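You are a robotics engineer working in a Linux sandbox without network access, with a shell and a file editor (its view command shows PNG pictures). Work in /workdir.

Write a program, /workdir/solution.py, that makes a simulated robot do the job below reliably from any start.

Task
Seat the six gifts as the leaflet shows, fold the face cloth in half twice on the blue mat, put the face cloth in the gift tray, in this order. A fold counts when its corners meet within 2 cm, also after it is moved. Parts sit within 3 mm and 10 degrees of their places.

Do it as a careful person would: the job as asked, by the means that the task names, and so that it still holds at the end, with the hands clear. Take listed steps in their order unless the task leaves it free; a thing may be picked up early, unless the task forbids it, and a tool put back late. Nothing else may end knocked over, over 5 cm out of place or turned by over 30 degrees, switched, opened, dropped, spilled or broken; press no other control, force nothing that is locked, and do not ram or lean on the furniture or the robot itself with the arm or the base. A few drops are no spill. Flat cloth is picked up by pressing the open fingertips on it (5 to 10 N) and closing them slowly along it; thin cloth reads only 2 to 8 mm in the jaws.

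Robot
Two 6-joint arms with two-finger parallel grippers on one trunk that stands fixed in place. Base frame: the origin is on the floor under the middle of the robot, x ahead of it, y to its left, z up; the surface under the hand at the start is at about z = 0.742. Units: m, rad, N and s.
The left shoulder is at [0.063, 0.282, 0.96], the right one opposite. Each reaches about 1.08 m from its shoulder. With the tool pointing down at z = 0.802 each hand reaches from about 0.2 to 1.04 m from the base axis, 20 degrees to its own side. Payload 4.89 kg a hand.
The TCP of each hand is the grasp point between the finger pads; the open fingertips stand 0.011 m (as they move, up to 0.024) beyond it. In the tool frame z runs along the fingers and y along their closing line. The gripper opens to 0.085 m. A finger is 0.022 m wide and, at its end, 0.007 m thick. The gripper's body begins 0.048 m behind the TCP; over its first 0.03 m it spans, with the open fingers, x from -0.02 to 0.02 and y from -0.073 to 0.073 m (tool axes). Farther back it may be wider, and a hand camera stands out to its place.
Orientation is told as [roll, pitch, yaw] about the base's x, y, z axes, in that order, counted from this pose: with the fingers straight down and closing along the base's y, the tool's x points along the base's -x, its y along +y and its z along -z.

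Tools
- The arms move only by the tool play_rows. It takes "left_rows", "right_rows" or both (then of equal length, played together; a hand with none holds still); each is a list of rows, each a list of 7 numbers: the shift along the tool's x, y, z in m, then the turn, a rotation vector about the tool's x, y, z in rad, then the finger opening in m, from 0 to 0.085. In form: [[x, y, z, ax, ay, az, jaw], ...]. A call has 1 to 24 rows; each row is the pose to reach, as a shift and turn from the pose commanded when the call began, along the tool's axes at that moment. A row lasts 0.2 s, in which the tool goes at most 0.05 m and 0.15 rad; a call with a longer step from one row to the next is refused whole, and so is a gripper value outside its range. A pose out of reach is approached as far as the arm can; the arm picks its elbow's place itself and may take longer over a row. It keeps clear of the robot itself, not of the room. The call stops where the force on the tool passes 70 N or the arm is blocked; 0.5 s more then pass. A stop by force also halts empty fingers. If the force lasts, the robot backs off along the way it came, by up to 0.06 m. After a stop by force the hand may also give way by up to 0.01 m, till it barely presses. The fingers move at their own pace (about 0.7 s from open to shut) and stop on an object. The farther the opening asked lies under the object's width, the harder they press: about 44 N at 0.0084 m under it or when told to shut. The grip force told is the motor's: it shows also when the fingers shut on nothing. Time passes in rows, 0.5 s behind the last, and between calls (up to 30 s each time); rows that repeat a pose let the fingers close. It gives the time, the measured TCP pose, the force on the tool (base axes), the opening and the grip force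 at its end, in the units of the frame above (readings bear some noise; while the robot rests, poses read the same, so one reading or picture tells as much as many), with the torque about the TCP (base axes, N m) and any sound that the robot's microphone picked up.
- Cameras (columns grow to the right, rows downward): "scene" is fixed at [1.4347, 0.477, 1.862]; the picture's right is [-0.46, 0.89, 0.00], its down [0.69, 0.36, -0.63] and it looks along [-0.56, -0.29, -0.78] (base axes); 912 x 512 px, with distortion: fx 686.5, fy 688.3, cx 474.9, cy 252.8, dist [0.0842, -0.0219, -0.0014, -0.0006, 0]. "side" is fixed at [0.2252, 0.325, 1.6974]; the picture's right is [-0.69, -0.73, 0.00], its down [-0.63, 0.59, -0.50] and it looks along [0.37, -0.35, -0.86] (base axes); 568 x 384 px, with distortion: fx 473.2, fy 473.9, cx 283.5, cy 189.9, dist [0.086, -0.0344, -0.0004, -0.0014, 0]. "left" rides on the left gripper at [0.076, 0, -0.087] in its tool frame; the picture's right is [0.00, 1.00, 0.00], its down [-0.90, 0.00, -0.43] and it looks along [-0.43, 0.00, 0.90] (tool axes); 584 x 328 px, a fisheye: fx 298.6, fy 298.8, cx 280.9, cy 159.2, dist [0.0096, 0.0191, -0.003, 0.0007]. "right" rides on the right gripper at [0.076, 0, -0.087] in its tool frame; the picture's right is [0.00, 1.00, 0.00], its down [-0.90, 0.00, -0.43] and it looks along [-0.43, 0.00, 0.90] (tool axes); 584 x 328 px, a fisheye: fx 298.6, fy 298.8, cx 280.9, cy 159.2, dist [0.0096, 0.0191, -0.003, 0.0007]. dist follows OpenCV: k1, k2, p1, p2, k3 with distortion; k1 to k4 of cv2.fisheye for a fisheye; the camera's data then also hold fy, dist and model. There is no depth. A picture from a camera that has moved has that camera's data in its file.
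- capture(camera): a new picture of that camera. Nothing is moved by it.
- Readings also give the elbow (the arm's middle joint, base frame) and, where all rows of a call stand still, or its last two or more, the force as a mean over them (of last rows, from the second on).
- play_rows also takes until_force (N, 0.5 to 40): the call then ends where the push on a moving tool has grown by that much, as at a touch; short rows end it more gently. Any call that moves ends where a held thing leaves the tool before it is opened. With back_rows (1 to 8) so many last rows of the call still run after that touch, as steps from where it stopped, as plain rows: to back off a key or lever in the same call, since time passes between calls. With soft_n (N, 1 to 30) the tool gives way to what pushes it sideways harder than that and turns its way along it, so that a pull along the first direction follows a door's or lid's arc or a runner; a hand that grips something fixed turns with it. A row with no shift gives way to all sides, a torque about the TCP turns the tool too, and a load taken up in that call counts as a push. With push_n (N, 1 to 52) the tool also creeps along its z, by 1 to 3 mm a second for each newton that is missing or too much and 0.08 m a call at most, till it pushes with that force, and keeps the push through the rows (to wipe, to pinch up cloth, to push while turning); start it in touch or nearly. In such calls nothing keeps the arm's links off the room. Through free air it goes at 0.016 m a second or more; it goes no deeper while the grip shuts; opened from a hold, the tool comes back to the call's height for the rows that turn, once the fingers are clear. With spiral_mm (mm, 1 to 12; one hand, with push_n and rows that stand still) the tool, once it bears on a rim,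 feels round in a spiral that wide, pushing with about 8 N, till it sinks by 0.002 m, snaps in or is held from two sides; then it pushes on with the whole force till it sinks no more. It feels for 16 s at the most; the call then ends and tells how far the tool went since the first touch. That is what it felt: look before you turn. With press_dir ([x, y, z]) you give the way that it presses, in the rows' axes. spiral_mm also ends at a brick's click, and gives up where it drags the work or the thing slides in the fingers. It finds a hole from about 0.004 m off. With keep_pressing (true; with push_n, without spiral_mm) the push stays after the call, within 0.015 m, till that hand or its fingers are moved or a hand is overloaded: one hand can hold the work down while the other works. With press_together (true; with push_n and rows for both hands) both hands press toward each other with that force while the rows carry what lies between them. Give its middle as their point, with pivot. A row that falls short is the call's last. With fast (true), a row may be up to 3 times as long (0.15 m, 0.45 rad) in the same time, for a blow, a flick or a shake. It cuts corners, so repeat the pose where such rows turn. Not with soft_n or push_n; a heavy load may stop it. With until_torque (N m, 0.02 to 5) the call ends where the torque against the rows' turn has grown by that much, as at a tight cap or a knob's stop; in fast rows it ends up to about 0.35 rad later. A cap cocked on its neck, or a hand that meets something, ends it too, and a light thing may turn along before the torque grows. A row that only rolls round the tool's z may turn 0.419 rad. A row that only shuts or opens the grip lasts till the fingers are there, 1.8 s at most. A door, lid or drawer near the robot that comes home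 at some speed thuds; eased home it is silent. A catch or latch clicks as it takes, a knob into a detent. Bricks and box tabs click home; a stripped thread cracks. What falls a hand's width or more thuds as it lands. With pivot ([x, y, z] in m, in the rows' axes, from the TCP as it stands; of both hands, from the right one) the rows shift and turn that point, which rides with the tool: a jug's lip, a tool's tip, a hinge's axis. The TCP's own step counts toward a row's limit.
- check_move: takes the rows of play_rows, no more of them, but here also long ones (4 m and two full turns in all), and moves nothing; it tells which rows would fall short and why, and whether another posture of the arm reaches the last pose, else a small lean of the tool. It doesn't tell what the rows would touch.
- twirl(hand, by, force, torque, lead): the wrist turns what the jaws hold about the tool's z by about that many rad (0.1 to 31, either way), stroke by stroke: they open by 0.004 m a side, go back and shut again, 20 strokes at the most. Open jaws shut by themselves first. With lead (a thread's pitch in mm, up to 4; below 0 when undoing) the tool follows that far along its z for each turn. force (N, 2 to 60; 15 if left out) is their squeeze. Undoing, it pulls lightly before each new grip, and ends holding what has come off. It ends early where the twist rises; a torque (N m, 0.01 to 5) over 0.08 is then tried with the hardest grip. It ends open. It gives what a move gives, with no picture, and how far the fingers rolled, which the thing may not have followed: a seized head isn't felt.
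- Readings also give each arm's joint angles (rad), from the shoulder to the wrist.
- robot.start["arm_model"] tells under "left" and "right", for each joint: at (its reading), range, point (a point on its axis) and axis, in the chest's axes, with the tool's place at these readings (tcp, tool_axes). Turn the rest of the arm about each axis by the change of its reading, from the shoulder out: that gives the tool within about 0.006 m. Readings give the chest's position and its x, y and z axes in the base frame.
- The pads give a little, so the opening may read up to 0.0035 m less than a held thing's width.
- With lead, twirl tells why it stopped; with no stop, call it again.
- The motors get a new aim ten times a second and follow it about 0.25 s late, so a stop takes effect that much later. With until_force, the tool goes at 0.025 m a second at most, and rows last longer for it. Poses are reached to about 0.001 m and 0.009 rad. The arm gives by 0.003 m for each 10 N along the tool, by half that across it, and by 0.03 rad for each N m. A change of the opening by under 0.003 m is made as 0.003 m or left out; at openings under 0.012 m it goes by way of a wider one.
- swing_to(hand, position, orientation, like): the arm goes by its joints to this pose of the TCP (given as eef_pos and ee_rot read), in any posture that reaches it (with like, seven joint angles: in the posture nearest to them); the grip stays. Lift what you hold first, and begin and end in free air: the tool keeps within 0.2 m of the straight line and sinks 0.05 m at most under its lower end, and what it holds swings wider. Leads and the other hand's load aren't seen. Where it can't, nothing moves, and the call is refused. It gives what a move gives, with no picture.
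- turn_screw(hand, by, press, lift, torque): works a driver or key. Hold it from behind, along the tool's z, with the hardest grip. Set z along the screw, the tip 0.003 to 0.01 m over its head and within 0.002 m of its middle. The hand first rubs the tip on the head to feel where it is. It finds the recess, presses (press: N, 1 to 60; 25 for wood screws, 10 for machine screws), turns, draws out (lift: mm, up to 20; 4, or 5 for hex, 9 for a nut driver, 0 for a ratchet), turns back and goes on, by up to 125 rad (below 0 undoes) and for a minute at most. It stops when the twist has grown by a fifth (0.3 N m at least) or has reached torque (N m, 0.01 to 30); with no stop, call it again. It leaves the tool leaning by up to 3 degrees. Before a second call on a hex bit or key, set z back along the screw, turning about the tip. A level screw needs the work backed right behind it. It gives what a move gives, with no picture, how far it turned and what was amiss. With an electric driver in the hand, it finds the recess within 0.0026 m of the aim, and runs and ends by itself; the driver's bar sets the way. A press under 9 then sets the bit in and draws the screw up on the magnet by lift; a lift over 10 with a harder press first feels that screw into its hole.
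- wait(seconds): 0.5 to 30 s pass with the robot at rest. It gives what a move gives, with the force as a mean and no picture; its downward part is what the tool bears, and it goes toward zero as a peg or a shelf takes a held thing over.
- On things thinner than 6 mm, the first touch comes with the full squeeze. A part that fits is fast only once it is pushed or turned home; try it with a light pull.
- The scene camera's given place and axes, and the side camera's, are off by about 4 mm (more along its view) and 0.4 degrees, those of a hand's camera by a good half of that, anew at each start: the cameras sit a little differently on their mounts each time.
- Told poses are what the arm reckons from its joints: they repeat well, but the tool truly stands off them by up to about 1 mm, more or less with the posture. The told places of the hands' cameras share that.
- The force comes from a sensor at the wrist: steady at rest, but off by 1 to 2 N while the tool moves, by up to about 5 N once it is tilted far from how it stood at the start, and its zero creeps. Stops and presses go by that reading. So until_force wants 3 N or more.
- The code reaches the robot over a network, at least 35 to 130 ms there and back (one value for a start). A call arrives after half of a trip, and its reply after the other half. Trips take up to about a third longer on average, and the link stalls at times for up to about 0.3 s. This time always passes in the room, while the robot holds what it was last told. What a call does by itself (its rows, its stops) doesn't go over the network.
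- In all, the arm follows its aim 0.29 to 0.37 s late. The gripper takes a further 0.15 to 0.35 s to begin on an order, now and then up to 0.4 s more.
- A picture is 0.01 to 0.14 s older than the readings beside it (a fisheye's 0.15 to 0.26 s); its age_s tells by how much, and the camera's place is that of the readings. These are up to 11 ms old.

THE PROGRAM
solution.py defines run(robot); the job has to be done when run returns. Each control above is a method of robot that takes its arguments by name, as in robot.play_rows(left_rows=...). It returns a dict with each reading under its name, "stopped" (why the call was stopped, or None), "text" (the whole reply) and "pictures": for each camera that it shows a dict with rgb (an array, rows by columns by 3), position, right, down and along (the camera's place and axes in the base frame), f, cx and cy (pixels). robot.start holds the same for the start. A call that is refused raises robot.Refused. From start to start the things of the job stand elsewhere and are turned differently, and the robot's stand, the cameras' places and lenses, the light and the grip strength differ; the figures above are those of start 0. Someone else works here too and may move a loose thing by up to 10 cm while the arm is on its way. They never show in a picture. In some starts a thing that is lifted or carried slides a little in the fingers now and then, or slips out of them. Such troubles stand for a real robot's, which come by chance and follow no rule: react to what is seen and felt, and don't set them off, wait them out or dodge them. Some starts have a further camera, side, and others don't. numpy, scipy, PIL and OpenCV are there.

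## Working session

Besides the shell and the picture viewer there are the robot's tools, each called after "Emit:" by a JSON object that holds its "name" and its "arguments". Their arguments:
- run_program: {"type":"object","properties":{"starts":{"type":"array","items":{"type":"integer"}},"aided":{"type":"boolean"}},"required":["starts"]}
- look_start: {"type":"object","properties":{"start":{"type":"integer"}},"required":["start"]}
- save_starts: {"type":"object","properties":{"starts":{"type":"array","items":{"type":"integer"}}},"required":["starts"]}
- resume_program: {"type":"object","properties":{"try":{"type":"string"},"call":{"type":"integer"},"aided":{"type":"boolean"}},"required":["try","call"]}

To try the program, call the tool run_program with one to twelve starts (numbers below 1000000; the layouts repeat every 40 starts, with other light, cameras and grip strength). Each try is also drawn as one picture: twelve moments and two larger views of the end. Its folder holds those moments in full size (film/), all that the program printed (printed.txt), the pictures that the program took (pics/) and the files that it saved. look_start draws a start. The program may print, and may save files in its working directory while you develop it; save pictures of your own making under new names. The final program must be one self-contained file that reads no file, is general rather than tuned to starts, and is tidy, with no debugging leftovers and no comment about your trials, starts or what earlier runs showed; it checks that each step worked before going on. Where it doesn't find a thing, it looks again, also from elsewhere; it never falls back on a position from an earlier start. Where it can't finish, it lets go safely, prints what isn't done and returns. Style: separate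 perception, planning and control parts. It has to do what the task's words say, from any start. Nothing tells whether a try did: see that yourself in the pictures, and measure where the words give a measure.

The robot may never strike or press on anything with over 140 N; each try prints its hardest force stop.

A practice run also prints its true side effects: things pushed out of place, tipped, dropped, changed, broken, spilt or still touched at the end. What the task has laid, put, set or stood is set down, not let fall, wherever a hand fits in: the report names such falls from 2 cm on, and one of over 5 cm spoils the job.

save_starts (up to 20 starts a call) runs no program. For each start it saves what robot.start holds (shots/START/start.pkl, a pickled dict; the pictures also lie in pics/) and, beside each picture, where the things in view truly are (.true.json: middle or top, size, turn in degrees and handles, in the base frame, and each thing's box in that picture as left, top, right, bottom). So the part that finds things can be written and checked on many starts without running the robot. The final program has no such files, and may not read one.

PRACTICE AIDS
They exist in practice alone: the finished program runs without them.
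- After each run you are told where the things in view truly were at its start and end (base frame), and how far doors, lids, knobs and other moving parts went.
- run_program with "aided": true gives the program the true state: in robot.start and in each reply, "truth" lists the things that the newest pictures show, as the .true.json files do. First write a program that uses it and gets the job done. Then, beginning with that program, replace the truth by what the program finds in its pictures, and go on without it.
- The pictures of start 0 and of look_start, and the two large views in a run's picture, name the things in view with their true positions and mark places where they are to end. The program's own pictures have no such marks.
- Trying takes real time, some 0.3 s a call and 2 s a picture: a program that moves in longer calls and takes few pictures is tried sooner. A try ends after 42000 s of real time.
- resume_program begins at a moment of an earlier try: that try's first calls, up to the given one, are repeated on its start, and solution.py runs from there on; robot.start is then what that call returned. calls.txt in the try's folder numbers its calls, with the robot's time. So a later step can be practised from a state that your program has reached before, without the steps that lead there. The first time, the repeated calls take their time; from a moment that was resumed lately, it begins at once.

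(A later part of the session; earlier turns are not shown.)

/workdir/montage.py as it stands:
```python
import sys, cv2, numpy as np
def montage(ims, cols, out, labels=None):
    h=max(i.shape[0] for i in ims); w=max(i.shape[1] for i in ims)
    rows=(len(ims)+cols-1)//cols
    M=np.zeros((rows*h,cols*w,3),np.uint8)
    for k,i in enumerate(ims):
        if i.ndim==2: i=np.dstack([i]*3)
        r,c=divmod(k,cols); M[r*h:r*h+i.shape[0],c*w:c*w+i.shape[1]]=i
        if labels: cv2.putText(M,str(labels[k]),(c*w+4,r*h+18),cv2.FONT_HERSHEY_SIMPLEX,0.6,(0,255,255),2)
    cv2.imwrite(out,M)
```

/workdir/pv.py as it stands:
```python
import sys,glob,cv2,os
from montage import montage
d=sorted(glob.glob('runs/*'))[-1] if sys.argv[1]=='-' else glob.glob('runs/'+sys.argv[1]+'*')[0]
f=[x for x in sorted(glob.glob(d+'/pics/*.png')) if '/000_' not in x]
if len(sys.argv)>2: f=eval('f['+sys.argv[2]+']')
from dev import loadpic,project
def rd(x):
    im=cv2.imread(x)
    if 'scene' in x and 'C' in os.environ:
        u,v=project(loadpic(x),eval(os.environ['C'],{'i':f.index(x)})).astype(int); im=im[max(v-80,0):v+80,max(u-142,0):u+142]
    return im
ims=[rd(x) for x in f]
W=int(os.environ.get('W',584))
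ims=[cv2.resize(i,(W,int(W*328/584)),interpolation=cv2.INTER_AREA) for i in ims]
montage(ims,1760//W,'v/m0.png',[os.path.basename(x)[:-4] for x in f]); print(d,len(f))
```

Emit:
{"name": "run_program", "arguments": {"starts": [0,1,2,3,4,5,6,7], "aided": true}}

```text
start 0: the program ran to its end; ended at 17 s after 3 calls; force stops 0; side effects: none; picture: runs/019_start0/film.png
truly, at the start (base frame, m): gift tray middle [0.443, 0.038, 0.759], turned 172.0 degrees; face cream jar middle [0.683, -0.199, 0.76], turned -101.0 degrees; serum bottle middle [0.699, -0.042, 0.754], turned 9.0 degrees; eye cream pot middle [0.701, 0.15, 0.756], turned -114.0 degrees; lip balm pot middle [0.564, -0.177, 0.756], turned 61.0 degrees; guest soap middle [0.459, -0.174, 0.754], turned -32.0 degrees; guest soap middle [0.695, 0.071, 0.754], turned -1.0 degrees; face cloth middle [0.935, -0.052, 0.767], its own corners [[1.011, -0.029, 0.745], [0.892, -0.06, 0.748], [0.819, -0.072, 0.745], [0.959, -0.112, 0.75]], 23% lying open; blue mat top [0.664, -0.048, 0.742], turned 172.0 degrees; gift tray top [0.435, -0.014, 0.746], turned 172.0 degrees; gift leaflet middle [0.596, -0.383, 0.873], turned 177.0 degrees
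truly, at the end (base frame, m): gift tray middle [0.443, 0.038, 0.759], turned 172.0 degrees; face cream jar middle [0.683, -0.199, 0.76], turned -101.0 degrees; serum bottle middle [0.699, -0.042, 0.754], turned 9.0 degrees; eye cream pot middle [0.701, 0.15, 0.756], turned -114.0 degrees; lip balm pot middle [0.564, -0.177, 0.756], turned 61.0 degrees; guest soap middle [0.459, -0.174, 0.754], turned -32.0 degrees; guest soap middle [0.695, 0.071, 0.754], turned -1.0 degrees; face cloth middle [0.935, -0.052, 0.767], its own corners [[1.011, -0.029, 0.745], [0.892, -0.06, 0.748], [0.819, -0.072, 0.745], [0.959, -0.112, 0.75]], 23% lying open; blue mat top [0.664, -0.048, 0.742], turned 172.0 degrees; gift tray top [0.435, -0.014, 0.746], turned 172.0 degrees; gift leaflet middle [0.596, -0.383, 0.873], turned 177.0 degrees
s': [0.631, 0.2973, 1.0076], 'left_ee_rot': [0.0, 0.0, 0.0], 'left_ft_force': [0.0, 0.0, 0.0], 'left_moment': [0.0, 0.0, 0.0], 'left_width': 0.0852, 'left_grip_force': 0.0, 'left_joint angles': [-0.021, 0.229, 0.0, 1.665, 1.894, 1.571, -0.021], 'left_elbow': [0.157, 0.415, 1.3741], 'right_eef_pos': [0.5814, -0.2297, 1.0763], 'right_ee_rot': [0.002, 0.0, 0.0], 'right_ft_force': [0.0, 0.0, 0.0], 'right_moment': [0.0, 0.0, 0.0], 'right_width': 0.0852, 'right_grip_force': 0.0, 'right_joint angles': [0.106, 0.122, 0.0, 1.611, 1.733, 1.569, 0.105], 'right_elbow': [0.1111, -0.408, 1.382], 'chest position': [0.0001, -0.0, 0.96], 'chest axes': [[1.0, -0.0004, 0.0], [0.0004, 1.0, 0.0], [0.0, 0.0, 1.0]], 'truth': [{'name': 'gift tray', 'centre': [0.443, 0.038, 0.759], 'size': [0.21, 0.29, 0.035], 'yaw': 172.0, 'tilt': 0, 'foot_top_z': [0.742, 0.777]}, {'name': 'face cream jar', 'centre': [0.683, -0.199, 0.76], 'size': [0.048, 0.048, 0.036], 'yaw': -101.0, 'tilt':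 0, 'foot_top_z': [0.742, 0.778]}, {'name': 'serum bottle', 'centre': [0.699, -0.042, 0.754], 'size': [0.028, 0.075, 0.024], 'yaw': 9.0, 'tilt': 0, 'foot_top_z': [0.742, 0.766]}, {'name': 'eye cream pot', 'centre': [0.701, 0.15, 0.756], 'size': [0.034, 0.034, 0.029], 'yaw': -114.0, 'tilt': 0, 'foot_top_z': [0.742, 0.771]}, {'name': 'lip balm pot', 'centre': [0.564, -0.177, 0.756], 'size': [0.028, 0.028, 0.028], 'yaw': 61.0, 'tilt': 0, 'foot_top_z': [0.742, 0.77]}, {'name': 'guest soap', 'centre': [0.459, -0.174, 0.754], 'size': [0.03, 0.04, 0.025], 'yaw': -32.0, 'tilt': 0, 'foot_top_z': [0.742, 0.767]}, {'name': 'guest soap', 'centre': [0.695, 0.071, 0.754], 'size': [0.03, 0.04, 0.025], 'yaw': -1.0, 'tilt': 0, 'foot_top_z': [0.742, 0.767]}, {'name': 'face cloth', 'centre': [0.935, -0.052, 0.767], 'corners': [[0.819, -0.072, 0.745], [0.959, -0.112, 0.75], [1.02, -0.021, 0.765], [0.828, -0.027, 0.748]], 'top_z': 0.803, 'own_corners': [[1.011, -0.029, 0.745], [0.892, -0.06, 0.748], [0.819, -0.072, 0.745], [0.959, -0.112, 0.75]], 'lies_open': 0.23}, {'name': 'blue mat', 'top': [0.664, -0.048, 0.742], 'size': [0.744, 0.456], 'yaw': 172.0}, {'name': 'gift tray', 'top': [0.435, -0.014, 0.746], 'size': [0.198, 0.172], 'yaw': 172.0}, {'name': 'gift leaflet', 'centre': [0.596, -0.383, 0.873], 'size': [0.42, 0.193, 0.265], 'yaw': 177.0, 'tilt': 0, 'foot_top_z': [0.74, 1.005]}], 'pictures': '', 'arm_model': ''}
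2.3.5 1.16.1 4.12.0 3.13.15 (main, Aug  5 2026, 12:25:43) [GCC 15.3.0]
0.08620190620422363
0.09229063987731934

start 1: the program ran to its end; ended at 16 s after 3 calls; force stops 0; side effects: none; picture: runs/019_start1/film.png
truly, at the start (base frame, m): gift tray middle [0.368, 0.004, 0.759], turned -171.0 degrees; face cream jar middle [0.558, -0.081, 0.76], turned 60.0 degrees; serum bottle middle [0.708, 0.085, 0.754], turned 97.0 degrees; eye cream pot middle [0.593, 0.104, 0.756], turned -176.0 degrees; lip balm pot middle [0.745, -0.14, 0.756], turned -174.0 degrees; guest soap middle [0.607, 0.002, 0.754], turned 160.0 degrees; guest soap middle [0.516, 0.036, 0.754], turned 63.0 degrees; face cloth middle [0.885, 0.034, 0.765], its own corners [[0.942, 0.079, 0.745], [0.849, -0.002, 0.748], [0.792, -0.042, 0.745], [0.95, 0.006, 0.762]], 24% lying open; blue mat top [0.619, 0.003, 0.742], turned -173.0 degrees; gift tray top [0.376, -0.048, 0.746], turned -171.0 degrees; gift leaflet middle [0.573, -0.351, 0.873], turned -173.0 degrees; boxed perfume middle [0.846, -0.563, 0.925], turned 104.0 degrees
truly, at the end (base frame, m): gift tray middle [0.368, 0.004, 0.759], turned -171.0 degrees; face cream jar middle [0.558, -0.081, 0.76], turned 60.0 degrees; serum bottle middle [0.708, 0.085, 0.754], turned 97.0 degrees; eye cream pot middle [0.593, 0.104, 0.756], turned -176.0 degrees; lip balm pot middle [0.745, -0.14, 0.756], turned -174.0 degrees; guest soap middle [0.607, 0.002, 0.754], turned 160.0 degrees; guest soap middle [0.516, 0.036, 0.754], turned 63.0 degrees; face cloth middle [0.885, 0.034, 0.765], its own corners [[0.942, 0.079, 0.745], [0.849, -0.002, 0.748], [0.792, -0.042, 0.745], [0.95, 0.006, 0.762]], 24% lying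 open; blue mat top [0.619, 0.003, 0.742], turned -173.0 degrees; gift tray top [0.376, -0.048, 0.746], turned -171.0 degrees; gift leaflet middle [0.573, -0.351, 0.873], turned -173.0 degrees; boxed perfume middle [0.846, -0.563, 0.925], turned 104.0 degrees
53, 'left_grip_force': 0.0, 'left_joint angles': [-0.112, 0.234, 0.0, 1.677, 1.909, 1.571, -0.113], 'left_elbow': [0.1591, 0.4239, 1.3729], 'right_eef_pos': [0.6109, -0.2335, 1.021], 'right_ee_rot': [0.0, -0.002, 0.002], 'right_ft_force': [0.0, 0.0, 0.0], 'right_moment': [0.0, 0.0, 0.0], 'right_width': 0.0853, 'right_grip_force': 0.1, 'right_joint angles': [0.094, 0.213, 0.0, 1.649, 1.864, 1.571, 0.093], 'right_elbow': [0.1489, -0.4051, 1.3749], 'chest position': [-0.0, -0.0, 0.96], 'chest axes': [[1.0, -0.0001, 0.0], [0.0001, 1.0, 0.0], [0.0, 0.0, 1.0]], 'truth': [{'name': 'gift tray', 'centre': [0.368, 0.004, 0.759], 'size': [0.21, 0.29, 0.035], 'yaw': -171.0, 'tilt': 0, 'foot_top_z': [0.742, 0.777]}, {'name': 'face cream jar', 'centre': [0.558, -0.081, 0.76], 'size': [0.048, 0.048, 0.036], 'yaw': 60.0, 'tilt': 0, 'foot_top_z': [0.742, 0.778]}, {'name': 'serum bottle', 'centre': [0.708, 0.085, 0.754], 'size': [0.028, 0.075, 0.024], 'yaw': 97.0, 'tilt': 0, 'foot_top_z': [0.742, 0.766]}, {'name': 'eye cream pot', 'centre': [0.593, 0.104, 0.756], 'size': [0.034, 0.034, 0.029], 'yaw': -176.0, 'tilt': 0, 'foot_top_z': [0.742, 0.771]}, {'name': 'lip balm pot', 'centre': [0.745, -0.14, 0.756], 'size': [0.028, 0.028, 0.028], 'yaw': -174.0, 'tilt': 0, 'foot_top_z': [0.742, 0.77]}, {'name': 'guest soap', 'centre': [0.607, 0.002, 0.754], 'size': [0.03, 0.04, 0.025], 'yaw': 160.0, 'tilt': 0, 'foot_top_z': [0.742, 0.767]}, {'name': 'guest soap', 'centre': [0.516, 0.036, 0.754], 'size': [0.03, 0.04, 0.025], 'yaw': 63.0, 'tilt':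 0, 'foot_top_z': [0.742, 0.767]}, {'name': 'face cloth', 'centre': [0.885, 0.034, 0.765], 'corners': [[0.792, -0.042, 0.745], [0.957, 0.034, 0.745], [0.914, 0.111, 0.761], [0.777, 0.001, 0.749]], 'top_z': 0.8, 'own_corners': [[0.942, 0.079, 0.745], [0.849, -0.002, 0.748], [0.792, -0.042, 0.745], [0.95, 0.006, 0.762]], 'lies_open': 0.24}, {'name': 'blue mat', 'top': [0.619, 0.003, 0.742], 'size': [0.744, 0.456], 'yaw': -173.0}, {'name': 'gift tray', 'top': [0.376, -0.048, 0.746], 'size': [0.198, 0.172], 'yaw': -171.0}, {'name': 'gift leaflet', 'centre': [0.573, -0.351, 0.873], 'size': [0.42, 0.193, 0.265], 'yaw': -173.0, 'tilt': 0, 'foot_top_z': [0.74, 1.005]}, {'name': 'boxed perfume', 'centre': [0.846, -0.563, 0.925], 'size': [0.056, 0.052, 0.13], 'yaw': 104.0, 'tilt': 0, 'foot_top_z': [0.86, 0.99]}], 'pictures': '', 'arm_model': ''}
2.3.5 1.16.1 4.12.0 3.13.15 (main, Aug  5 2026, 12:25:43) [GCC 15.3.0]
0.04344797134399414
0.09480476379394531

start 2: the program ran to its end; ended at 17 s after 3 calls; force stops 0; side effects: none; picture: runs/019_start2/film.png
truly, at the start (base frame, m): gift tray middle [0.445, -0.188, 0.759], turned 165.0 degrees; face cream jar middle [0.595, -0.355, 0.76], turned -42.0 degrees; serum bottle middle [0.625, -0.269, 0.754], turned -98.0 degrees; eye cream pot middle [0.739, -0.052, 0.756], turned 3.0 degrees; lip balm pot middle [0.679, -0.405, 0.756], turned 57.0 degrees; guest soap middle [0.678, -0.209, 0.754], turned 23.0 degrees; guest soap middle [0.721, -0.329, 0.754], turned 123.0 degrees; face cloth middle [0.925, -0.289, 0.767], its own corners [[1.0, -0.268, 0.745], [0.88, -0.298, 0.748], [0.806, -0.303, 0.745], [0.953, -0.346, 0.745]], 23% lying open; blue mat top [0.659, -0.224, 0.742], turned 167.0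 degrees; gift tray top [0.431, -0.239, 0.746], turned 165.0 degrees; gift leaflet middle [0.469, -0.519, 0.873], turned 167.0 degrees
truly, at the end (base frame, m): gift tray middle [0.445, -0.188, 0.759], turned 165.0 degrees; face cream jar middle [0.595, -0.355, 0.76], turned -42.0 degrees; serum bottle middle [0.625, -0.269, 0.754], turned -98.0 degrees; eye cream pot middle [0.739, -0.052, 0.756], turned 3.0 degrees; lip balm pot middle [0.679, -0.405, 0.756], turned 57.0 degrees; guest soap middle [0.678, -0.209, 0.754], turned 23.0 degrees; guest soap middle [0.721, -0.329, 0.754], turned 123.0 degrees; face cloth middle [0.925, -0.289, 0.767], its own corners [[1.0, -0.268, 0.745], [0.88, -0.298, 0.748], [0.806, -0.303, 0.745], [0.953, -0.346, 0.745]], 23% lying open; blue mat top [0.659, -0.224, 0.742], turned 167.0 degrees; gift tray top [0.431, -0.239, 0.746], turned 165.0 degrees; gift leaflet middle [0.469, -0.519, 0.873], turned 167.0 degrees
': [0.5591, 0.0287, 1.0181], 'left_ee_rot': [0.0, 0.0, 0.0], 'left_ft_force': [0.0, 0.0, 0.0], 'left_moment': [0.0, 0.0, 0.0], 'left_width': 0.0851, 'left_grip_force': 0.1, 'left_joint angles': [0.452, 0.339, 0.0, 1.492, 1.831, 1.571, 0.452], 'left_elbow': [0.1841, 0.3519, 1.361], 'right_eef_pos': [0.4681, -0.4451, 1.0589], 'right_ee_rot': [0.0, 0.0, 0.002], 'right_ft_force': [0.0, 0.0, 0.0], 'right_moment': [0.0, 0.0, 0.0], 'right_width': 0.0851, 'right_grip_force': 0.0, 'right_joint angles': [-0.394, -0.236, 0.0, 1.991, 1.758, 1.571, -0.396], 'right_elbow': [-0.0288, -0.3749, 1.373], 'chest position': [-0.0001, -0.0, 0.96], 'chest axes': [[1.0, 0.0, 0.0], [0.0, 1.0, 0.0], [0.0, 0.0, 1.0]], 'truth': [{'name': 'gift tray', 'centre': [0.445, -0.188, 0.759], 'size': [0.21, 0.29, 0.035], 'yaw': 165.0, 'tilt': 0, 'foot_top_z':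 [0.742, 0.777]}, {'name': 'face cream jar', 'centre': [0.595, -0.355, 0.76], 'size': [0.048, 0.048, 0.036], 'yaw': -42.0, 'tilt': 0, 'foot_top_z': [0.742, 0.778]}, {'name': 'serum bottle', 'centre': [0.625, -0.269, 0.754], 'size': [0.028, 0.075, 0.024], 'yaw': -98.0, 'tilt': 0, 'foot_top_z': [0.742, 0.766]}, {'name': 'eye cream pot', 'centre': [0.739, -0.052, 0.756], 'size': [0.034, 0.034, 0.029], 'yaw': 3.0, 'tilt': 0, 'foot_top_z': [0.742, 0.771]}, {'name': 'lip balm pot', 'centre': [0.679, -0.405, 0.756], 'size': [0.028, 0.028, 0.028], 'yaw': 57.0, 'tilt': 0, 'foot_top_z': [0.742, 0.77]}, {'name': 'guest soap', 'centre': [0.678, -0.209, 0.754], 'size': [0.03, 0.04, 0.025], 'yaw': 23.0, 'tilt': 0, 'foot_top_z': [0.742, 0.767]}, {'name': 'guest soap', 'centre': [0.721, -0.329, 0.754], 'size': [0.03, 0.04, 0.025], 'yaw': 123.0, 'tilt': 0, 'foot_top_z': [0.742, 0.767]}, {'name': 'face cloth', 'centre': [0.925, -0.289, 0.767], 'corners': [[0.806, -0.303, 0.745], [0.953, -0.346, 0.745], [1.012, -0.262, 0.78], [0.817, -0.261, 0.755]], 'top_z': 0.803, 'own_corners': [[1.0, -0.268, 0.745], [0.88, -0.298, 0.748], [0.806, -0.303, 0.745], [0.953, -0.346, 0.745]], 'lies_open': 0.23}, {'name': 'blue mat', 'top': [0.659, -0.224, 0.742], 'size': [0.744, 0.456], 'yaw': 167.0}, {'name': 'gift tray', 'top': [0.431, -0.239, 0.746], 'size': [0.198, 0.172], 'yaw': 165.0}, {'name': 'gift leaflet', 'centre': [0.469, -0.519, 0.873], 'size': [0.42, 0.193, 0.265], 'yaw': 167.0, 'tilt': 0, 'foot_top_z': [0.74, 1.005]}], 'pictures': '', 'arm_model': ''}
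2.3.5 1.16.1 4.12.0 3.13.15 (main, Aug  5 2026, 12:25:43) [GCC 15.3.0]
0.04357194900512695
0.09082198143005371

start 3: the program ran to its end; ended at 17 s after 3 calls; force stops 0; side effects: none; picture: runs/019_start3/film.png
truly, at the start (base frame, m): gift tray middle [0.447, -0.052, 0.759], turned 166.0 degrees; face cream jar middle [0.71, -0.041, 0.76], turned 74.0 degrees; serum bottle middle [0.599, -0.111, 0.754], turned -8.0 degrees; eye cream pot middle [0.715, 0.038, 0.756], turned 50.0 degrees; lip balm pot middle [0.748, -0.204, 0.756], turned -62.0 degrees; guest soap middle [0.668, -0.119, 0.754], turned -171.0 degrees; guest soap middle [0.809, 0.041, 0.754], turned -91.0 degrees; face cloth middle [0.937, -0.096, 0.768], its own corners [[1.009, -0.063, 0.745], [0.897, -0.12, 0.748], [0.835, -0.141, 0.745], [0.984, -0.139, 0.762]], 23% lying open; blue mat top [0.69, -0.09, 0.742], turned 167.0 degrees; gift tray top [0.434, -0.104, 0.746], turned 166.0 degrees; gift leaflet middle [0.459, -0.395, 0.873], turned 167.0 degrees
truly, at the end (base frame, m): gift tray middle [0.447, -0.052, 0.759], turned 166.0 degrees; face cream jar middle [0.71, -0.041, 0.76], turned 74.0 degrees; serum bottle middle [0.599, -0.111, 0.754], turned -8.0 degrees; eye cream pot middle [0.715, 0.038, 0.756], turned 50.0 degrees; lip balm pot middle [0.748, -0.204, 0.756], turned -62.0 degrees; guest soap middle [0.668, -0.119, 0.754], turned -171.0 degrees; guest soap middle [0.809, 0.041, 0.754], turned -91.0 degrees; face cloth middle [0.937, -0.096, 0.768], its own corners [[1.009, -0.063, 0.745], [0.897, -0.12, 0.748], [0.835, -0.141, 0.745], [0.984, -0.139, 0.762]], 23% lying open; blue mat top [0.69, -0.09, 0.742], turned 167.0 degrees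; gift tray top [0.434, -0.104, 0.746], turned 166.0 degrees; gift leaflet middle [0.459, -0.395, 0.873], turned 167.0 degrees
: [0.5926, 0.1186, 1.0373], 'left_ee_rot': [0.0, 0.0, 0.002], 'left_ft_force': [0.0, 0.0, 0.0], 'left_moment': [0.0, 0.0, 0.0], 'left_width': 0.0853, 'left_grip_force': 0.1, 'left_joint angles': [0.295, 0.274, 0.0, 1.527, 1.803, 1.571, 0.295], 'left_elbow': [0.168, 0.38, 1.3689], 'right_eef_pos': [0.6077, -0.2723, 1.0524], 'right_ee_rot': [-0.002, 0.002, 0.0], 'right_ft_force': [0.0, 0.0, 0.0], 'right_moment': [0.0, 0.0, 0.0], 'right_width': 0.0853, 'right_grip_force': 0.1, 'right_joint angles': [0.026, 0.162, 0.0, 1.627, 1.787, 1.573, 0.024], 'right_elbow': [0.1289, -0.4111, 1.379], 'chest position': [0.0, -0.0, 0.96], 'chest axes': [[1.0, -0.0002, 0.0], [0.0002, 1.0, 0.0], [0.0, 0.0, 1.0]], 'truth': [{'name': 'gift tray', 'centre': [0.447, -0.052, 0.759], 'size': [0.21, 0.29, 0.035], 'yaw': 166.0, 'tilt': 0, 'foot_top_z': [0.742, 0.777]}, {'name': 'face cream jar', 'centre': [0.71, -0.041, 0.76], 'size': [0.048, 0.048, 0.036], 'yaw': 74.0, 'tilt': 0, 'foot_top_z': [0.742, 0.778]}, {'name': 'serum bottle', 'centre': [0.599, -0.111, 0.754], 'size': [0.028, 0.075, 0.024], 'yaw': -8.0, 'tilt': 0, 'foot_top_z': [0.742, 0.766]}, {'name': 'eye cream pot', 'centre': [0.715, 0.038, 0.756], 'size': [0.034, 0.034, 0.029], 'yaw': 50.0, 'tilt': 0, 'foot_top_z': [0.742, 0.771]}, {'name': 'lip balm pot', 'centre': [0.748, -0.204, 0.756], 'size': [0.028, 0.028, 0.028], 'yaw': -62.0, 'tilt': 0, 'foot_top_z': [0.742, 0.77]}, {'name': 'guest soap', 'centre': [0.668, -0.119, 0.754], 'size': [0.03, 0.04, 0.025], 'yaw': -171.0, 'tilt': 0, 'foot_top_z': [0.742, 0.767]}, {'name': 'guest soap', 'centre': [0.809, 0.041, 0.754], 'size': [0.03, 0.04, 0.025], 'yaw': -91.0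, 'tilt': 0, 'foot_top_z': [0.742, 0.767]}, {'name': 'face cloth', 'centre': [0.937, -0.096, 0.768], 'corners': [[0.835, -0.141, 0.745], [1.018, -0.095, 0.759], [0.984, -0.029, 0.76], [0.837, -0.085, 0.757]], 'top_z': 0.802, 'own_corners': [[1.009, -0.063, 0.745], [0.897, -0.12, 0.748], [0.835, -0.141, 0.745], [0.984, -0.139, 0.762]], 'lies_open': 0.23}, {'name': 'blue mat', 'top': [0.69, -0.09, 0.742], 'size': [0.744, 0.456], 'yaw': 167.0}, {'name': 'gift tray', 'top': [0.434, -0.104, 0.746], 'size': [0.198, 0.172], 'yaw': 166.0}, {'name': 'gift leaflet', 'centre': [0.459, -0.395, 0.873], 'size': [0.42, 0.193, 0.265], 'yaw': 167.0, 'tilt': 0, 'foot_top_z': [0.74, 1.005]}], 'pictures': '', 'arm_model': ''}
2.3.5 1.16.1 4.12.0 3.13.15 (main, Aug  5 2026, 12:25:43) [GCC 15.3.0]
0.05073285102844238
0.09227323532104492

start 4: the program ran to its end; ended at 17 s after 3 calls; force stops 0; side effects: none; picture: runs/019_start4/film.png
truly, at the start (base frame, m): gift tray middle [0.476, 0.057, 0.759], turned 174.0 degrees; face cream jar middle [0.707, 0.147, 0.76], turned 21.0 degrees; serum bottle middle [0.618, -0.075, 0.754], turned -33.0 degrees; eye cream pot middle [0.651, -0.215, 0.756], turned 37.0 degrees; lip balm pot middle [0.75, -0.098, 0.756], turned -149.0 degrees; guest soap middle [0.706, 0.011, 0.754], turned 146.0 degrees; guest soap middle [0.787, 0.07, 0.754], turned -45.0 degrees; face cloth middle [0.932, -0.08, 0.767], its own corners [[0.998, -0.037, 0.745], [0.89, -0.101, 0.747], [0.835, -0.127, 0.745], [0.978, -0.135, 0.745]], 23% lying open; blue mat top [0.71, -0.028, 0.742], turned 173.0 degrees; gift tray top [0.47, 0.004, 0.746], turned 174.0 degrees; gift leaflet middle [0.633, -0.36, 0.873], turned 175.0 degrees;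 boxed perfume middle [0.79, -0.632, 0.925], turned 90.0 degrees
truly, at the end (base frame, m): gift tray middle [0.476, 0.057, 0.759], turned 174.0 degrees; face cream jar middle [0.707, 0.147, 0.76], turned 21.0 degrees; serum bottle middle [0.618, -0.075, 0.754], turned -33.0 degrees; eye cream pot middle [0.651, -0.215, 0.756], turned 37.0 degrees; lip balm pot middle [0.75, -0.098, 0.756], turned -149.0 degrees; guest soap middle [0.706, 0.011, 0.754], turned 146.0 degrees; guest soap middle [0.787, 0.07, 0.754], turned -45.0 degrees; face cloth middle [0.932, -0.08, 0.767], its own corners [[0.998, -0.037, 0.745], [0.89, -0.101, 0.747], [0.835, -0.127, 0.745], [0.978, -0.135, 0.745]], 23% lying open; blue mat top [0.71, -0.028, 0.742], turned 173.0 degrees; gift tray top [0.47, 0.004, 0.746], turned 174.0 degrees; gift leaflet middle [0.633, -0.36, 0.873], turned 175.0 degrees; boxed perfume middle [0.79, -0.632, 0.925], turned 90.0 degrees
th': 0.0852, 'left_grip_force': 0.0, 'left_joint angles': [0.037, 0.068, 0.0, 1.768, 1.836, 1.571, 0.037], 'left_elbow': [0.0891, 0.4121, 1.3839], 'right_eef_pos': [0.678, -0.2353, 1.0361], 'right_ee_rot': [0.0, 0.0, 0.0], 'right_ft_force': [0.0, 0.0, 0.0], 'right_moment': [0.0, 0.0, 0.0], 'right_width': 0.0852, 'right_grip_force': 0.0, 'right_joint angles': [0.082, 0.354, 0.0, 1.424, 1.778, 1.571, 0.082], 'right_elbow': [0.206, -0.4009, 1.359], 'chest position': [-0.0, -0.0, 0.9599], 'chest axes': [[1.0, -0.0004, 0.0], [0.0004, 1.0, 0.0], [0.0, 0.0, 1.0]], 'truth': [{'name': 'gift tray', 'centre': [0.476, 0.057, 0.759], 'size': [0.21, 0.29, 0.035], 'yaw': 174.0, 'tilt': 0, 'foot_top_z': [0.742, 0.777]}, {'name': 'face cream jar', 'centre': [0.707, 0.147, 0.76], 'size': [0.048, 0.048, 0.036], 'yaw': 21.0, 'tilt': 0, 'foot_top_z':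 [0.742, 0.778]}, {'name': 'serum bottle', 'centre': [0.618, -0.075, 0.754], 'size': [0.028, 0.075, 0.024], 'yaw': -33.0, 'tilt': 0, 'foot_top_z': [0.742, 0.766]}, {'name': 'eye cream pot', 'centre': [0.651, -0.215, 0.756], 'size': [0.034, 0.034, 0.029], 'yaw': 37.0, 'tilt': 0, 'foot_top_z': [0.742, 0.771]}, {'name': 'lip balm pot', 'centre': [0.75, -0.098, 0.756], 'size': [0.028, 0.028, 0.028], 'yaw': -149.0, 'tilt': 0, 'foot_top_z': [0.742, 0.77]}, {'name': 'guest soap', 'centre': [0.706, 0.011, 0.754], 'size': [0.03, 0.04, 0.025], 'yaw': 146.0, 'tilt': 0, 'foot_top_z': [0.742, 0.767]}, {'name': 'guest soap', 'centre': [0.787, 0.07, 0.754], 'size': [0.03, 0.04, 0.025], 'yaw': -45.0, 'tilt': 0, 'foot_top_z': [0.742, 0.767]}, {'name': 'face cloth', 'centre': [0.932, -0.08, 0.767], 'corners': [[0.835, -0.127, 0.745], [0.978, -0.135, 0.745], [0.994, -0.021, 0.774], [0.833, -0.074, 0.76]], 'top_z': 0.804, 'own_corners': [[0.998, -0.037, 0.745], [0.89, -0.101, 0.747], [0.835, -0.127, 0.745], [0.978, -0.135, 0.745]], 'lies_open': 0.23}, {'name': 'blue mat', 'top': [0.71, -0.028, 0.742], 'size': [0.744, 0.456], 'yaw': 173.0}, {'name': 'gift tray', 'top': [0.47, 0.004, 0.746], 'size': [0.198, 0.172], 'yaw': 174.0}, {'name': 'gift leaflet', 'centre': [0.633, -0.36, 0.873], 'size': [0.42, 0.193, 0.265], 'yaw': 175.0, 'tilt': 0, 'foot_top_z': [0.74, 1.005]}, {'name': 'boxed perfume', 'centre': [0.79, -0.632, 0.925], 'size': [0.056, 0.052, 0.13], 'yaw': 90.0, 'tilt': 0, 'foot_top_z': [0.86, 0.99]}], 'pictures': '', 'arm_model': ''}
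2.3.5 1.16.1 4.12.0 3.13.15 (main, Aug  5 2026, 12:25:43) [GCC 15.3.0]
0.044939517974853516
0.09597349166870117

start 5: the program ran to its end; ended at 17 s after 3 calls; force stops 0; side effects: none; picture: runs/019_start5/film.png
truly, at the start (base frame, m): gift tray middle [0.514, 0.178, 0.759], turned -134.0 degrees; face cream jar middle [0.713, 0.279, 0.76], turned -140.0 degrees; serum bottle middle [0.833, 0.326, 0.754], turned -102.0 degrees; eye cream pot middle [0.854, 0.236, 0.756], turned -70.0 degrees; lip balm pot middle [0.791, 0.274, 0.756], turned -45.0 degrees; guest soap middle [0.611, 0.446, 0.754], turned 62.0 degrees; guest soap middle [0.658, 0.362, 0.754], turned 133.0 degrees; face cloth middle [0.836, 0.536, 0.768], its own corners [[0.885, 0.593, 0.745], [0.808, 0.5, 0.745], [0.754, 0.445, 0.745], [0.901, 0.528, 0.773]], 23% lying open; blue mat top [0.689, 0.334, 0.742], turned -141.0 degrees; gift tray top [0.552, 0.141, 0.746], turned -134.0 degrees; gift leaflet middle [0.805, -0.011, 0.873], turned -142.0 degrees
truly, at the end (base frame, m): gift tray middle [0.514, 0.178, 0.759], turned -134.0 degrees; face cream jar middle [0.713, 0.279, 0.76], turned -140.0 degrees; serum bottle middle [0.833, 0.326, 0.754], turned -102.0 degrees; eye cream pot middle [0.854, 0.236, 0.756], turned -70.0 degrees; lip balm pot middle [0.791, 0.274, 0.756], turned -45.0 degrees; guest soap middle [0.611, 0.446, 0.754], turned 62.0 degrees; guest soap middle [0.658, 0.362, 0.754], turned 133.0 degrees; face cloth middle [0.836, 0.536, 0.768], its own corners [[0.885, 0.593, 0.745], [0.808, 0.5, 0.745], [0.754, 0.445, 0.745], [0.901, 0.528, 0.773]], 23% lying open; blue mat top [0.689, 0.334, 0.742], turned -141.0 degrees; gift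 tray top [0.552, 0.141, 0.746], turned -134.0 degrees; gift leaflet middle [0.805, -0.011, 0.873], turned -142.0 degrees
os': [0.4142, 0.518, 0.9913], 'left_ee_rot': [0.002, -0.002, 0.0], 'left_ft_force': [0.0, 0.0, 0.0], 'left_moment': [0.0, 0.0, 0.0], 'left_width': 0.0851, 'left_grip_force': 0.1, 'left_joint angles': [-0.644, -0.304, 0.0, 2.22, 1.918, 1.571, -0.644], 'left_elbow': [-0.038, 0.3379, 1.3661], 'right_eef_pos': [0.5601, -0.0053, 1.0306], 'right_ee_rot': [0.002, 0.0, 0.004], 'right_ft_force': [0.0, 0.0, 0.0], 'right_moment': [0.0, 0.0, 0.0], 'right_width': 0.0851, 'right_grip_force': 0.1, 'right_joint angles': [0.483, 0.368, 0.0, 1.419, 1.787, 1.569, 0.482], 'right_elbow': [0.192, -0.3428, 1.357], 'chest position': [0.0001, -0.0001, 0.96], 'chest axes': [[1.0, 0.0, 0.0], [0.0, 1.0, 0.0], [0.0, 0.0, 1.0]], 'truth': [{'name': 'gift tray', 'centre': [0.514, 0.178, 0.759], 'size': [0.21, 0.29, 0.035], 'yaw': -134.0, 'tilt': 0, 'foot_top_z': [0.742, 0.777]}, {'name': 'face cream jar', 'centre': [0.713, 0.279, 0.76], 'size': [0.048, 0.048, 0.036], 'yaw': -140.0, 'tilt': 0, 'foot_top_z': [0.742, 0.778]}, {'name': 'serum bottle', 'centre': [0.833, 0.326, 0.754], 'size': [0.028, 0.075, 0.024], 'yaw': -102.0, 'tilt': 0, 'foot_top_z': [0.742, 0.766]}, {'name': 'eye cream pot', 'centre': [0.854, 0.236, 0.756], 'size': [0.034, 0.034, 0.029], 'yaw': -70.0, 'tilt': 0, 'foot_top_z': [0.742, 0.771]}, {'name': 'lip balm pot', 'centre': [0.791, 0.274, 0.756], 'size': [0.028, 0.028, 0.028], 'yaw': -45.0, 'tilt': 0, 'foot_top_z': [0.742, 0.77]}, {'name': 'guest soap', 'centre': [0.611, 0.446, 0.754], 'size': [0.03, 0.04, 0.025], 'yaw': 62.0, 'tilt': 0, 'foot_top_z': [0.742, 0.767]}, {'name': 'guest soap', 'centre': [0.658, 0.362, 0.754], 'size': [0.03, 0.04, 0.025], 'yaw': 133.0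, 'tilt': 0, 'foot_top_z': [0.742, 0.767]}, {'name': 'face cloth', 'centre': [0.836, 0.536, 0.768], 'corners': [[0.754, 0.445, 0.745], [0.911, 0.573, 0.758], [0.84, 0.615, 0.757], [0.734, 0.486, 0.752]], 'top_z': 0.802, 'own_corners': [[0.885, 0.593, 0.745], [0.808, 0.5, 0.745], [0.754, 0.445, 0.745], [0.901, 0.528, 0.773]], 'lies_open': 0.23}, {'name': 'blue mat', 'top': [0.689, 0.334, 0.742], 'size': [0.744, 0.456], 'yaw': -141.0}, {'name': 'gift tray', 'top': [0.552, 0.141, 0.746], 'size': [0.198, 0.172], 'yaw': -134.0}, {'name': 'gift leaflet', 'centre': [0.805, -0.011, 0.873], 'size': [0.42, 0.193, 0.265], 'yaw': -142.0, 'tilt': 0, 'foot_top_z': [0.74, 1.005]}], 'pictures': '', 'arm_model': ''}
2.3.5 1.16.1 4.12.0 3.13.15 (main, Aug  5 2026, 12:25:43) [GCC 15.3.0]
0.05791902542114258
0.09107518196105957

start 6: the program ran to its end; ended at 16 s after 3 calls; force stops 0; side effects: none; picture: runs/019_start6/film.png
truly, at the start (base frame, m): gift tray middle [0.409, 0.045, 0.759], turned 179.0 degrees; face cream jar middle [0.517, -0.207, 0.76], turned -168.0 degrees; serum bottle middle [0.708, 0.077, 0.754], turned 67.0 degrees; eye cream pot middle [0.706, -0.158, 0.756], turned -94.0 degrees; lip balm pot middle [0.673, -0.03, 0.756], turned 79.0 degrees; guest soap middle [0.558, -0.079, 0.754], turned 83.0 degrees; guest soap middle [0.581, 0.122, 0.754], turned 143.0 degrees; face cloth middle [0.896, -0.019, 0.77], its own corners [[0.972, -0.011, 0.745], [0.851, -0.031, 0.746], [0.773, -0.022, 0.745], [0.938, -0.064, 0.771]], 23% lying open; blue mat top [0.648, -0.041, 0.742], turned 175.0 degrees; gift tray top [0.408, -0.007, 0.746], turned 179.0 degrees; gift leaflet middle [0.535, -0.368, 0.873], turned 174.0 degrees; boxed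 perfume middle [0.745, -0.642, 0.925], turned 91.0 degrees; boxed perfume middle [0.818, -0.648, 0.925], turned 89.0 degrees
truly, at the end (base frame, m): gift tray middle [0.409, 0.045, 0.759], turned 179.0 degrees; face cream jar middle [0.517, -0.207, 0.76], turned -168.0 degrees; serum bottle middle [0.708, 0.077, 0.754], turned 67.0 degrees; eye cream pot middle [0.706, -0.158, 0.756], turned -94.0 degrees; lip balm pot middle [0.673, -0.03, 0.756], turned 79.0 degrees; guest soap middle [0.558, -0.079, 0.754], turned 83.0 degrees; guest soap middle [0.581, 0.122, 0.754], turned 143.0 degrees; face cloth middle [0.896, -0.019, 0.77], its own corners [[0.972, -0.011, 0.745], [0.851, -0.031, 0.746], [0.773, -0.022, 0.745], [0.938, -0.064, 0.771]], 23% lying open; blue mat top [0.648, -0.041, 0.742], turned 175.0 degrees; gift tray top [0.408, -0.007, 0.746], turned 179.0 degrees; gift leaflet middle [0.535, -0.368, 0.873], turned 174.0 degrees; boxed perfume middle [0.745, -0.642, 0.925], turned 91.0 degrees; boxed perfume middle [0.818, -0.648, 0.925], turned 89.0 degrees
f_pos': [0.6566, -0.2933, 1.0676], 'right_ee_rot': [0.0, 0.0, 0.0], 'right_ft_force': [0.0, 0.0, 0.0], 'right_moment': [0.0, 0.0, 0.0], 'right_width': 0.0853, 'right_grip_force': 0.1, 'right_joint angles': [-0.012, 0.257, 0.0, 1.471, 1.73, 1.571, -0.012], 'right_elbow': [0.1681, -0.4141, 1.3711], 'chest position': [-0.0002, -0.0001, 0.96], 'chest axes': [[1.0, -0.0001, 0.0], [0.0001, 1.0, 0.0], [0.0, 0.0, 1.0]], 'truth': [{'name': 'gift tray', 'centre': [0.409, 0.045, 0.759], 'size': [0.21, 0.29, 0.035], 'yaw': 179.0, 'tilt': 0, 'foot_top_z': [0.742, 0.777]}, {'name': 'face cream jar', 'centre': [0.517, -0.207, 0.76], 'size': [0.048, 0.048, 0.036], 'yaw': -168.0, 'tilt': 0, 'foot_top_z': [0.742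, 0.778]}, {'name': 'serum bottle', 'centre': [0.708, 0.077, 0.754], 'size': [0.028, 0.075, 0.024], 'yaw': 67.0, 'tilt': 0, 'foot_top_z': [0.742, 0.766]}, {'name': 'eye cream pot', 'centre': [0.706, -0.158, 0.756], 'size': [0.034, 0.034, 0.029], 'yaw': -94.0, 'tilt': 0, 'foot_top_z': [0.742, 0.771]}, {'name': 'lip balm pot', 'centre': [0.673, -0.03, 0.756], 'size': [0.028, 0.028, 0.028], 'yaw': 79.0, 'tilt': 0, 'foot_top_z': [0.742, 0.77]}, {'name': 'guest soap', 'centre': [0.558, -0.079, 0.754], 'size': [0.03, 0.04, 0.025], 'yaw': 83.0, 'tilt': 0, 'foot_top_z': [0.742, 0.767]}, {'name': 'guest soap', 'centre': [0.581, 0.122, 0.754], 'size': [0.03, 0.04, 0.025], 'yaw': 143.0, 'tilt': 0, 'foot_top_z': [0.742, 0.767]}, {'name': 'face cloth', 'centre': [0.896, -0.019, 0.77], 'corners': [[0.773, -0.022, 0.745], [0.962, -0.057, 0.745], [0.956, 0.033, 0.757], [0.791, 0.019, 0.753]], 'top_z': 0.808, 'own_corners': [[0.972, -0.011, 0.745], [0.851, -0.031, 0.746], [0.773, -0.022, 0.745], [0.938, -0.064, 0.771]], 'lies_open': 0.23}, {'name': 'blue mat', 'top': [0.648, -0.041, 0.742], 'size': [0.744, 0.456], 'yaw': 175.0}, {'name': 'gift tray', 'top': [0.408, -0.007, 0.746], 'size': [0.198, 0.172], 'yaw': 179.0}, {'name': 'gift leaflet', 'centre': [0.535, -0.368, 0.873], 'size': [0.42, 0.193, 0.265], 'yaw': 174.0, 'tilt': 0, 'foot_top_z': [0.74, 1.005]}, {'name': 'boxed perfume', 'centre': [0.745, -0.642, 0.925], 'size': [0.056, 0.052, 0.13], 'yaw': 91.0, 'tilt': 0, 'foot_top_z': [0.86, 0.99]}, {'name': 'boxed perfume', 'centre': [0.818, -0.648, 0.925], 'size': [0.056, 0.052, 0.13], 'yaw': 89.0, 'tilt': 0, 'foot_top_z': [0.86, 0.99]}], 'pictures': '', 'arm_model': ''}
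2.3.5 1.16.1 4.12.0 3.13.15 (main, Aug  5 2026, 12:25:43) [GCC 15.3.0]
0.04400444030761719
0.08693289756774902

start 7: the program ran to its end; ended at 17 s after 3 calls; force stops 0; side effects: none; picture: runs/019_start7/film.png
truly, at the start (base frame, m): gift tray middle [0.448, -0.148, 0.759], turned 166.0 degrees; face cream jar middle [0.508, -0.357, 0.76], turned -4.0 degrees; serum bottle middle [0.7, -0.169, 0.754], turned -10.0 degrees; eye cream pot middle [0.818, -0.156, 0.756], turned 164.0 degrees; lip balm pot middle [0.601, -0.169, 0.756], turned 123.0 degrees; guest soap middle [0.592, -0.252, 0.754], turned -164.0 degrees; guest soap middle [0.647, -0.081, 0.754], turned -162.0 degrees; face cloth middle [0.87, -0.251, 0.767], its own corners [[0.942, -0.248, 0.745], [0.824, -0.261, 0.747], [0.761, -0.278, 0.745], [0.905, -0.299, 0.778]], 24% lying open; blue mat top [0.696, -0.226, 0.742], turned 167.0 degrees; gift tray top [0.435, -0.2, 0.746], turned 166.0 degrees; gift leaflet middle [0.581, -0.558, 0.873], turned 166.0 degrees; boxed perfume middle [0.709, -0.835, 0.925], turned 83.0 degrees; boxed perfume middle [0.781, -0.851, 0.925], turned 81.0 degrees; boxed perfume middle [0.691, -0.906, 0.925], turned 81.0 degrees; boxed perfume middle [0.76, -0.922, 0.925], turned 71.0 degrees
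truly, at the end (base frame, m): gift tray middle [0.448, -0.148, 0.759], turned 166.0 degrees; face cream jar middle [0.508, -0.357, 0.76], turned -4.0 degrees; serum bottle middle [0.7, -0.169, 0.754], turned -10.0 degrees; eye cream pot middle [0.818, -0.156, 0.756], turned 164.0 degrees; lip balm pot middle [0.601, -0.169, 0.756], turned 123.0 degrees; guest soap middle [0.592, -0.252, 0.754], turned -164.0 degrees; guest soap middle [0.647, -0.081, 0.754], turned -162.0 degrees; face cloth middle [0.87, -0.251, 0.767], its own corners [[0.942, -0.248, 0.745], [0.824, -0.261, 0.747], [0.761, -0.278, 0.745], [0.905, -0.299, 0.778]], 24% lying open; blue mat top [0.696, -0.226, 0.742], turned 167.0 degrees; gift tray top [0.435, -0.2, 0.746], turned 166.0 degrees; gift leaflet middle [0.581, -0.558, 0.873], turned 166.0 degrees; boxed perfume middle [0.709, -0.835, 0.925], turned 83.0 degrees; boxed perfume middle [0.781, -0.851, 0.925], turned 81.0 degrees; boxed perfume middle [0.691, -0.906, 0.925], turned 81.0 degrees; boxed perfume middle [0.76, -0.922, 0.925], turned 71.0 degrees
 1.382], 'chest position': [-0.0, -0.0001, 0.9602], 'chest axes': [[1.0, -0.0001, 0.0], [0.0001, 1.0, 0.0], [0.0, 0.0, 1.0]], 'truth': [{'name': 'gift tray', 'centre': [0.448, -0.148, 0.759], 'size': [0.21, 0.29, 0.035], 'yaw': 166.0, 'tilt': 0, 'foot_top_z': [0.742, 0.777]}, {'name': 'face cream jar', 'centre': [0.508, -0.357, 0.76], 'size': [0.048, 0.048, 0.036], 'yaw': -4.0, 'tilt': 0, 'foot_top_z': [0.742, 0.778]}, {'name': 'serum bottle', 'centre': [0.7, -0.169, 0.754], 'size': [0.028, 0.075, 0.024], 'yaw': -10.0, 'tilt': 0, 'foot_top_z': [0.742, 0.766]}, {'name': 'eye cream pot', 'centre': [0.818, -0.156, 0.756], 'size': [0.034, 0.034, 0.029], 'yaw': 164.0, 'tilt': 0, 'foot_top_z':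 [0.742, 0.771]}, {'name': 'lip balm pot', 'centre': [0.601, -0.169, 0.756], 'size': [0.028, 0.028, 0.028], 'yaw': 123.0, 'tilt': 0, 'foot_top_z': [0.742, 0.77]}, {'name': 'guest soap', 'centre': [0.592, -0.252, 0.754], 'size': [0.03, 0.04, 0.025], 'yaw': -164.0, 'tilt': 0, 'foot_top_z': [0.742, 0.767]}, {'name': 'guest soap', 'centre': [0.647, -0.081, 0.754], 'size': [0.03, 0.04, 0.025], 'yaw': -162.0, 'tilt': 0, 'foot_top_z': [0.742, 0.767]}, {'name': 'face cloth', 'centre': [0.87, -0.251, 0.767], 'corners': [[0.761, -0.278, 0.745], [0.947, -0.282, 0.758], [0.937, -0.201, 0.765], [0.773, -0.222, 0.758]], 'top_z': 0.81, 'own_corners': [[0.942, -0.248, 0.745], [0.824, -0.261, 0.747], [0.761, -0.278, 0.745], [0.905, -0.299, 0.778]], 'lies_open': 0.24}, {'name': 'blue mat', 'top': [0.696, -0.226, 0.742], 'size': [0.744, 0.456], 'yaw': 167.0}, {'name': 'gift tray', 'top': [0.435, -0.2, 0.746], 'size': [0.198, 0.172], 'yaw': 166.0}, {'name': 'gift leaflet', 'centre': [0.581, -0.558, 0.873], 'size': [0.42, 0.193, 0.265], 'yaw': 166.0, 'tilt': 0, 'foot_top_z': [0.74, 1.005]}, {'name': 'boxed perfume', 'centre': [0.709, -0.835, 0.925], 'size': [0.056, 0.052, 0.13], 'yaw': 83.0, 'tilt': 0, 'foot_top_z': [0.86, 0.99]}, {'name': 'boxed perfume', 'centre': [0.781, -0.851, 0.925], 'size': [0.056, 0.052, 0.13], 'yaw': 81.0, 'tilt': 0, 'foot_top_z': [0.86, 0.99]}, {'name': 'boxed perfume', 'centre': [0.691, -0.906, 0.925], 'size': [0.056, 0.052, 0.13], 'yaw': 81.0, 'tilt': 0, 'foot_top_z': [0.86, 0.99]}, {'name': 'boxed perfume', 'centre': [0.76, -0.922, 0.925], 'size': [0.056, 0.052, 0.13], 'yaw': 71.0, 'tilt': 0, 'foot_top_z': [0.86, 0.99]}], 'pictures': '', 'arm_model': ''}
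2.3.5 1.16.1 4.12.0 3.13.15 (main, Aug  5 2026, 12:25:43) [GCC 15.3.0]
0.036813974380493164
0.08335638046264648
```

```bash
cd /workdir; for d in $(ls -d runs/* | tail -8); do head -2 $d/printed.txt | tr '\n' ' '; tail -3 $d/printed.txt | tr '\n' ' '; echo; done; python -c "
import time
t=time.time(); s=0
for i in range(3000000): s+=i
print(time.time()-t)
import numpy,scipy,cv2;print(numpy.__version__,scipy.__version__,cv2.__version__)"
```

```text
1799012958.4443536 2 1799012968.3172174 2.3.5 1.16.1 4.12.0 3.13.15 (main, Aug  5 2026, 12:25:43) [GCC 15.3.0] 0.08620190620422363 0.09229063987731934 
1799012961.8691075 2 1799012971.5939496 2.3.5 1.16.1 4.12.0 3.13.15 (main, Aug  5 2026, 12:25:43) [GCC 15.3.0] 0.04344797134399414 0.09480476379394531 
1799012961.485576 2 1799012972.2500029 2.3.5 1.16.1 4.12.0 3.13.15 (main, Aug  5 2026, 12:25:43) [GCC 15.3.0] 0.04357194900512695 0.09082198143005371 
1799012961.378417 2 1799012971.7269325 2.3.5 1.16.1 4.12.0 3.13.15 (main, Aug  5 2026, 12:25:43) [GCC 15.3.0] 0.05073285102844238 0.09227323532104492 
1799012961.6596193 2 1799012971.8041005 2.3.5 1.16.1 4.12.0 3.13.15 (main, Aug  5 2026, 12:25:43) [GCC 15.3.0] 0.044939517974853516 0.09597349166870117 
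1799012958.4491289 2 1799012968.5980363 2.3.5 1.16.1 4.12.0 3.13.15 (main, Aug  5 2026, 12:25:43) [GCC 15.3.0] 0.05791902542114258 0.09107518196105957 
1799012980.103946 2 1799012990.089439 2.3.5 1.16.1 4.12.0 3.13.15 (main, Aug  5 2026, 12:25:43) [GCC 15.3.0] 0.04400444030761719 0.08693289756774902 
1799012979.9865232 2 1799012989.2206006 2.3.5 1.16.1 4.12.0 3.13.15 (main, Aug  5 2026, 12:25:43) [GCC 15.3.0] 0.036813974380493164 0.08335638046264648 
0.19859695434570312
2.3.5 1.16.1 4.12.0
```

```bash
cd /workdir && rm -rf runs/019_* && python pv.py 005 "0:13" 
```

```text
runs/005_start23 13
```

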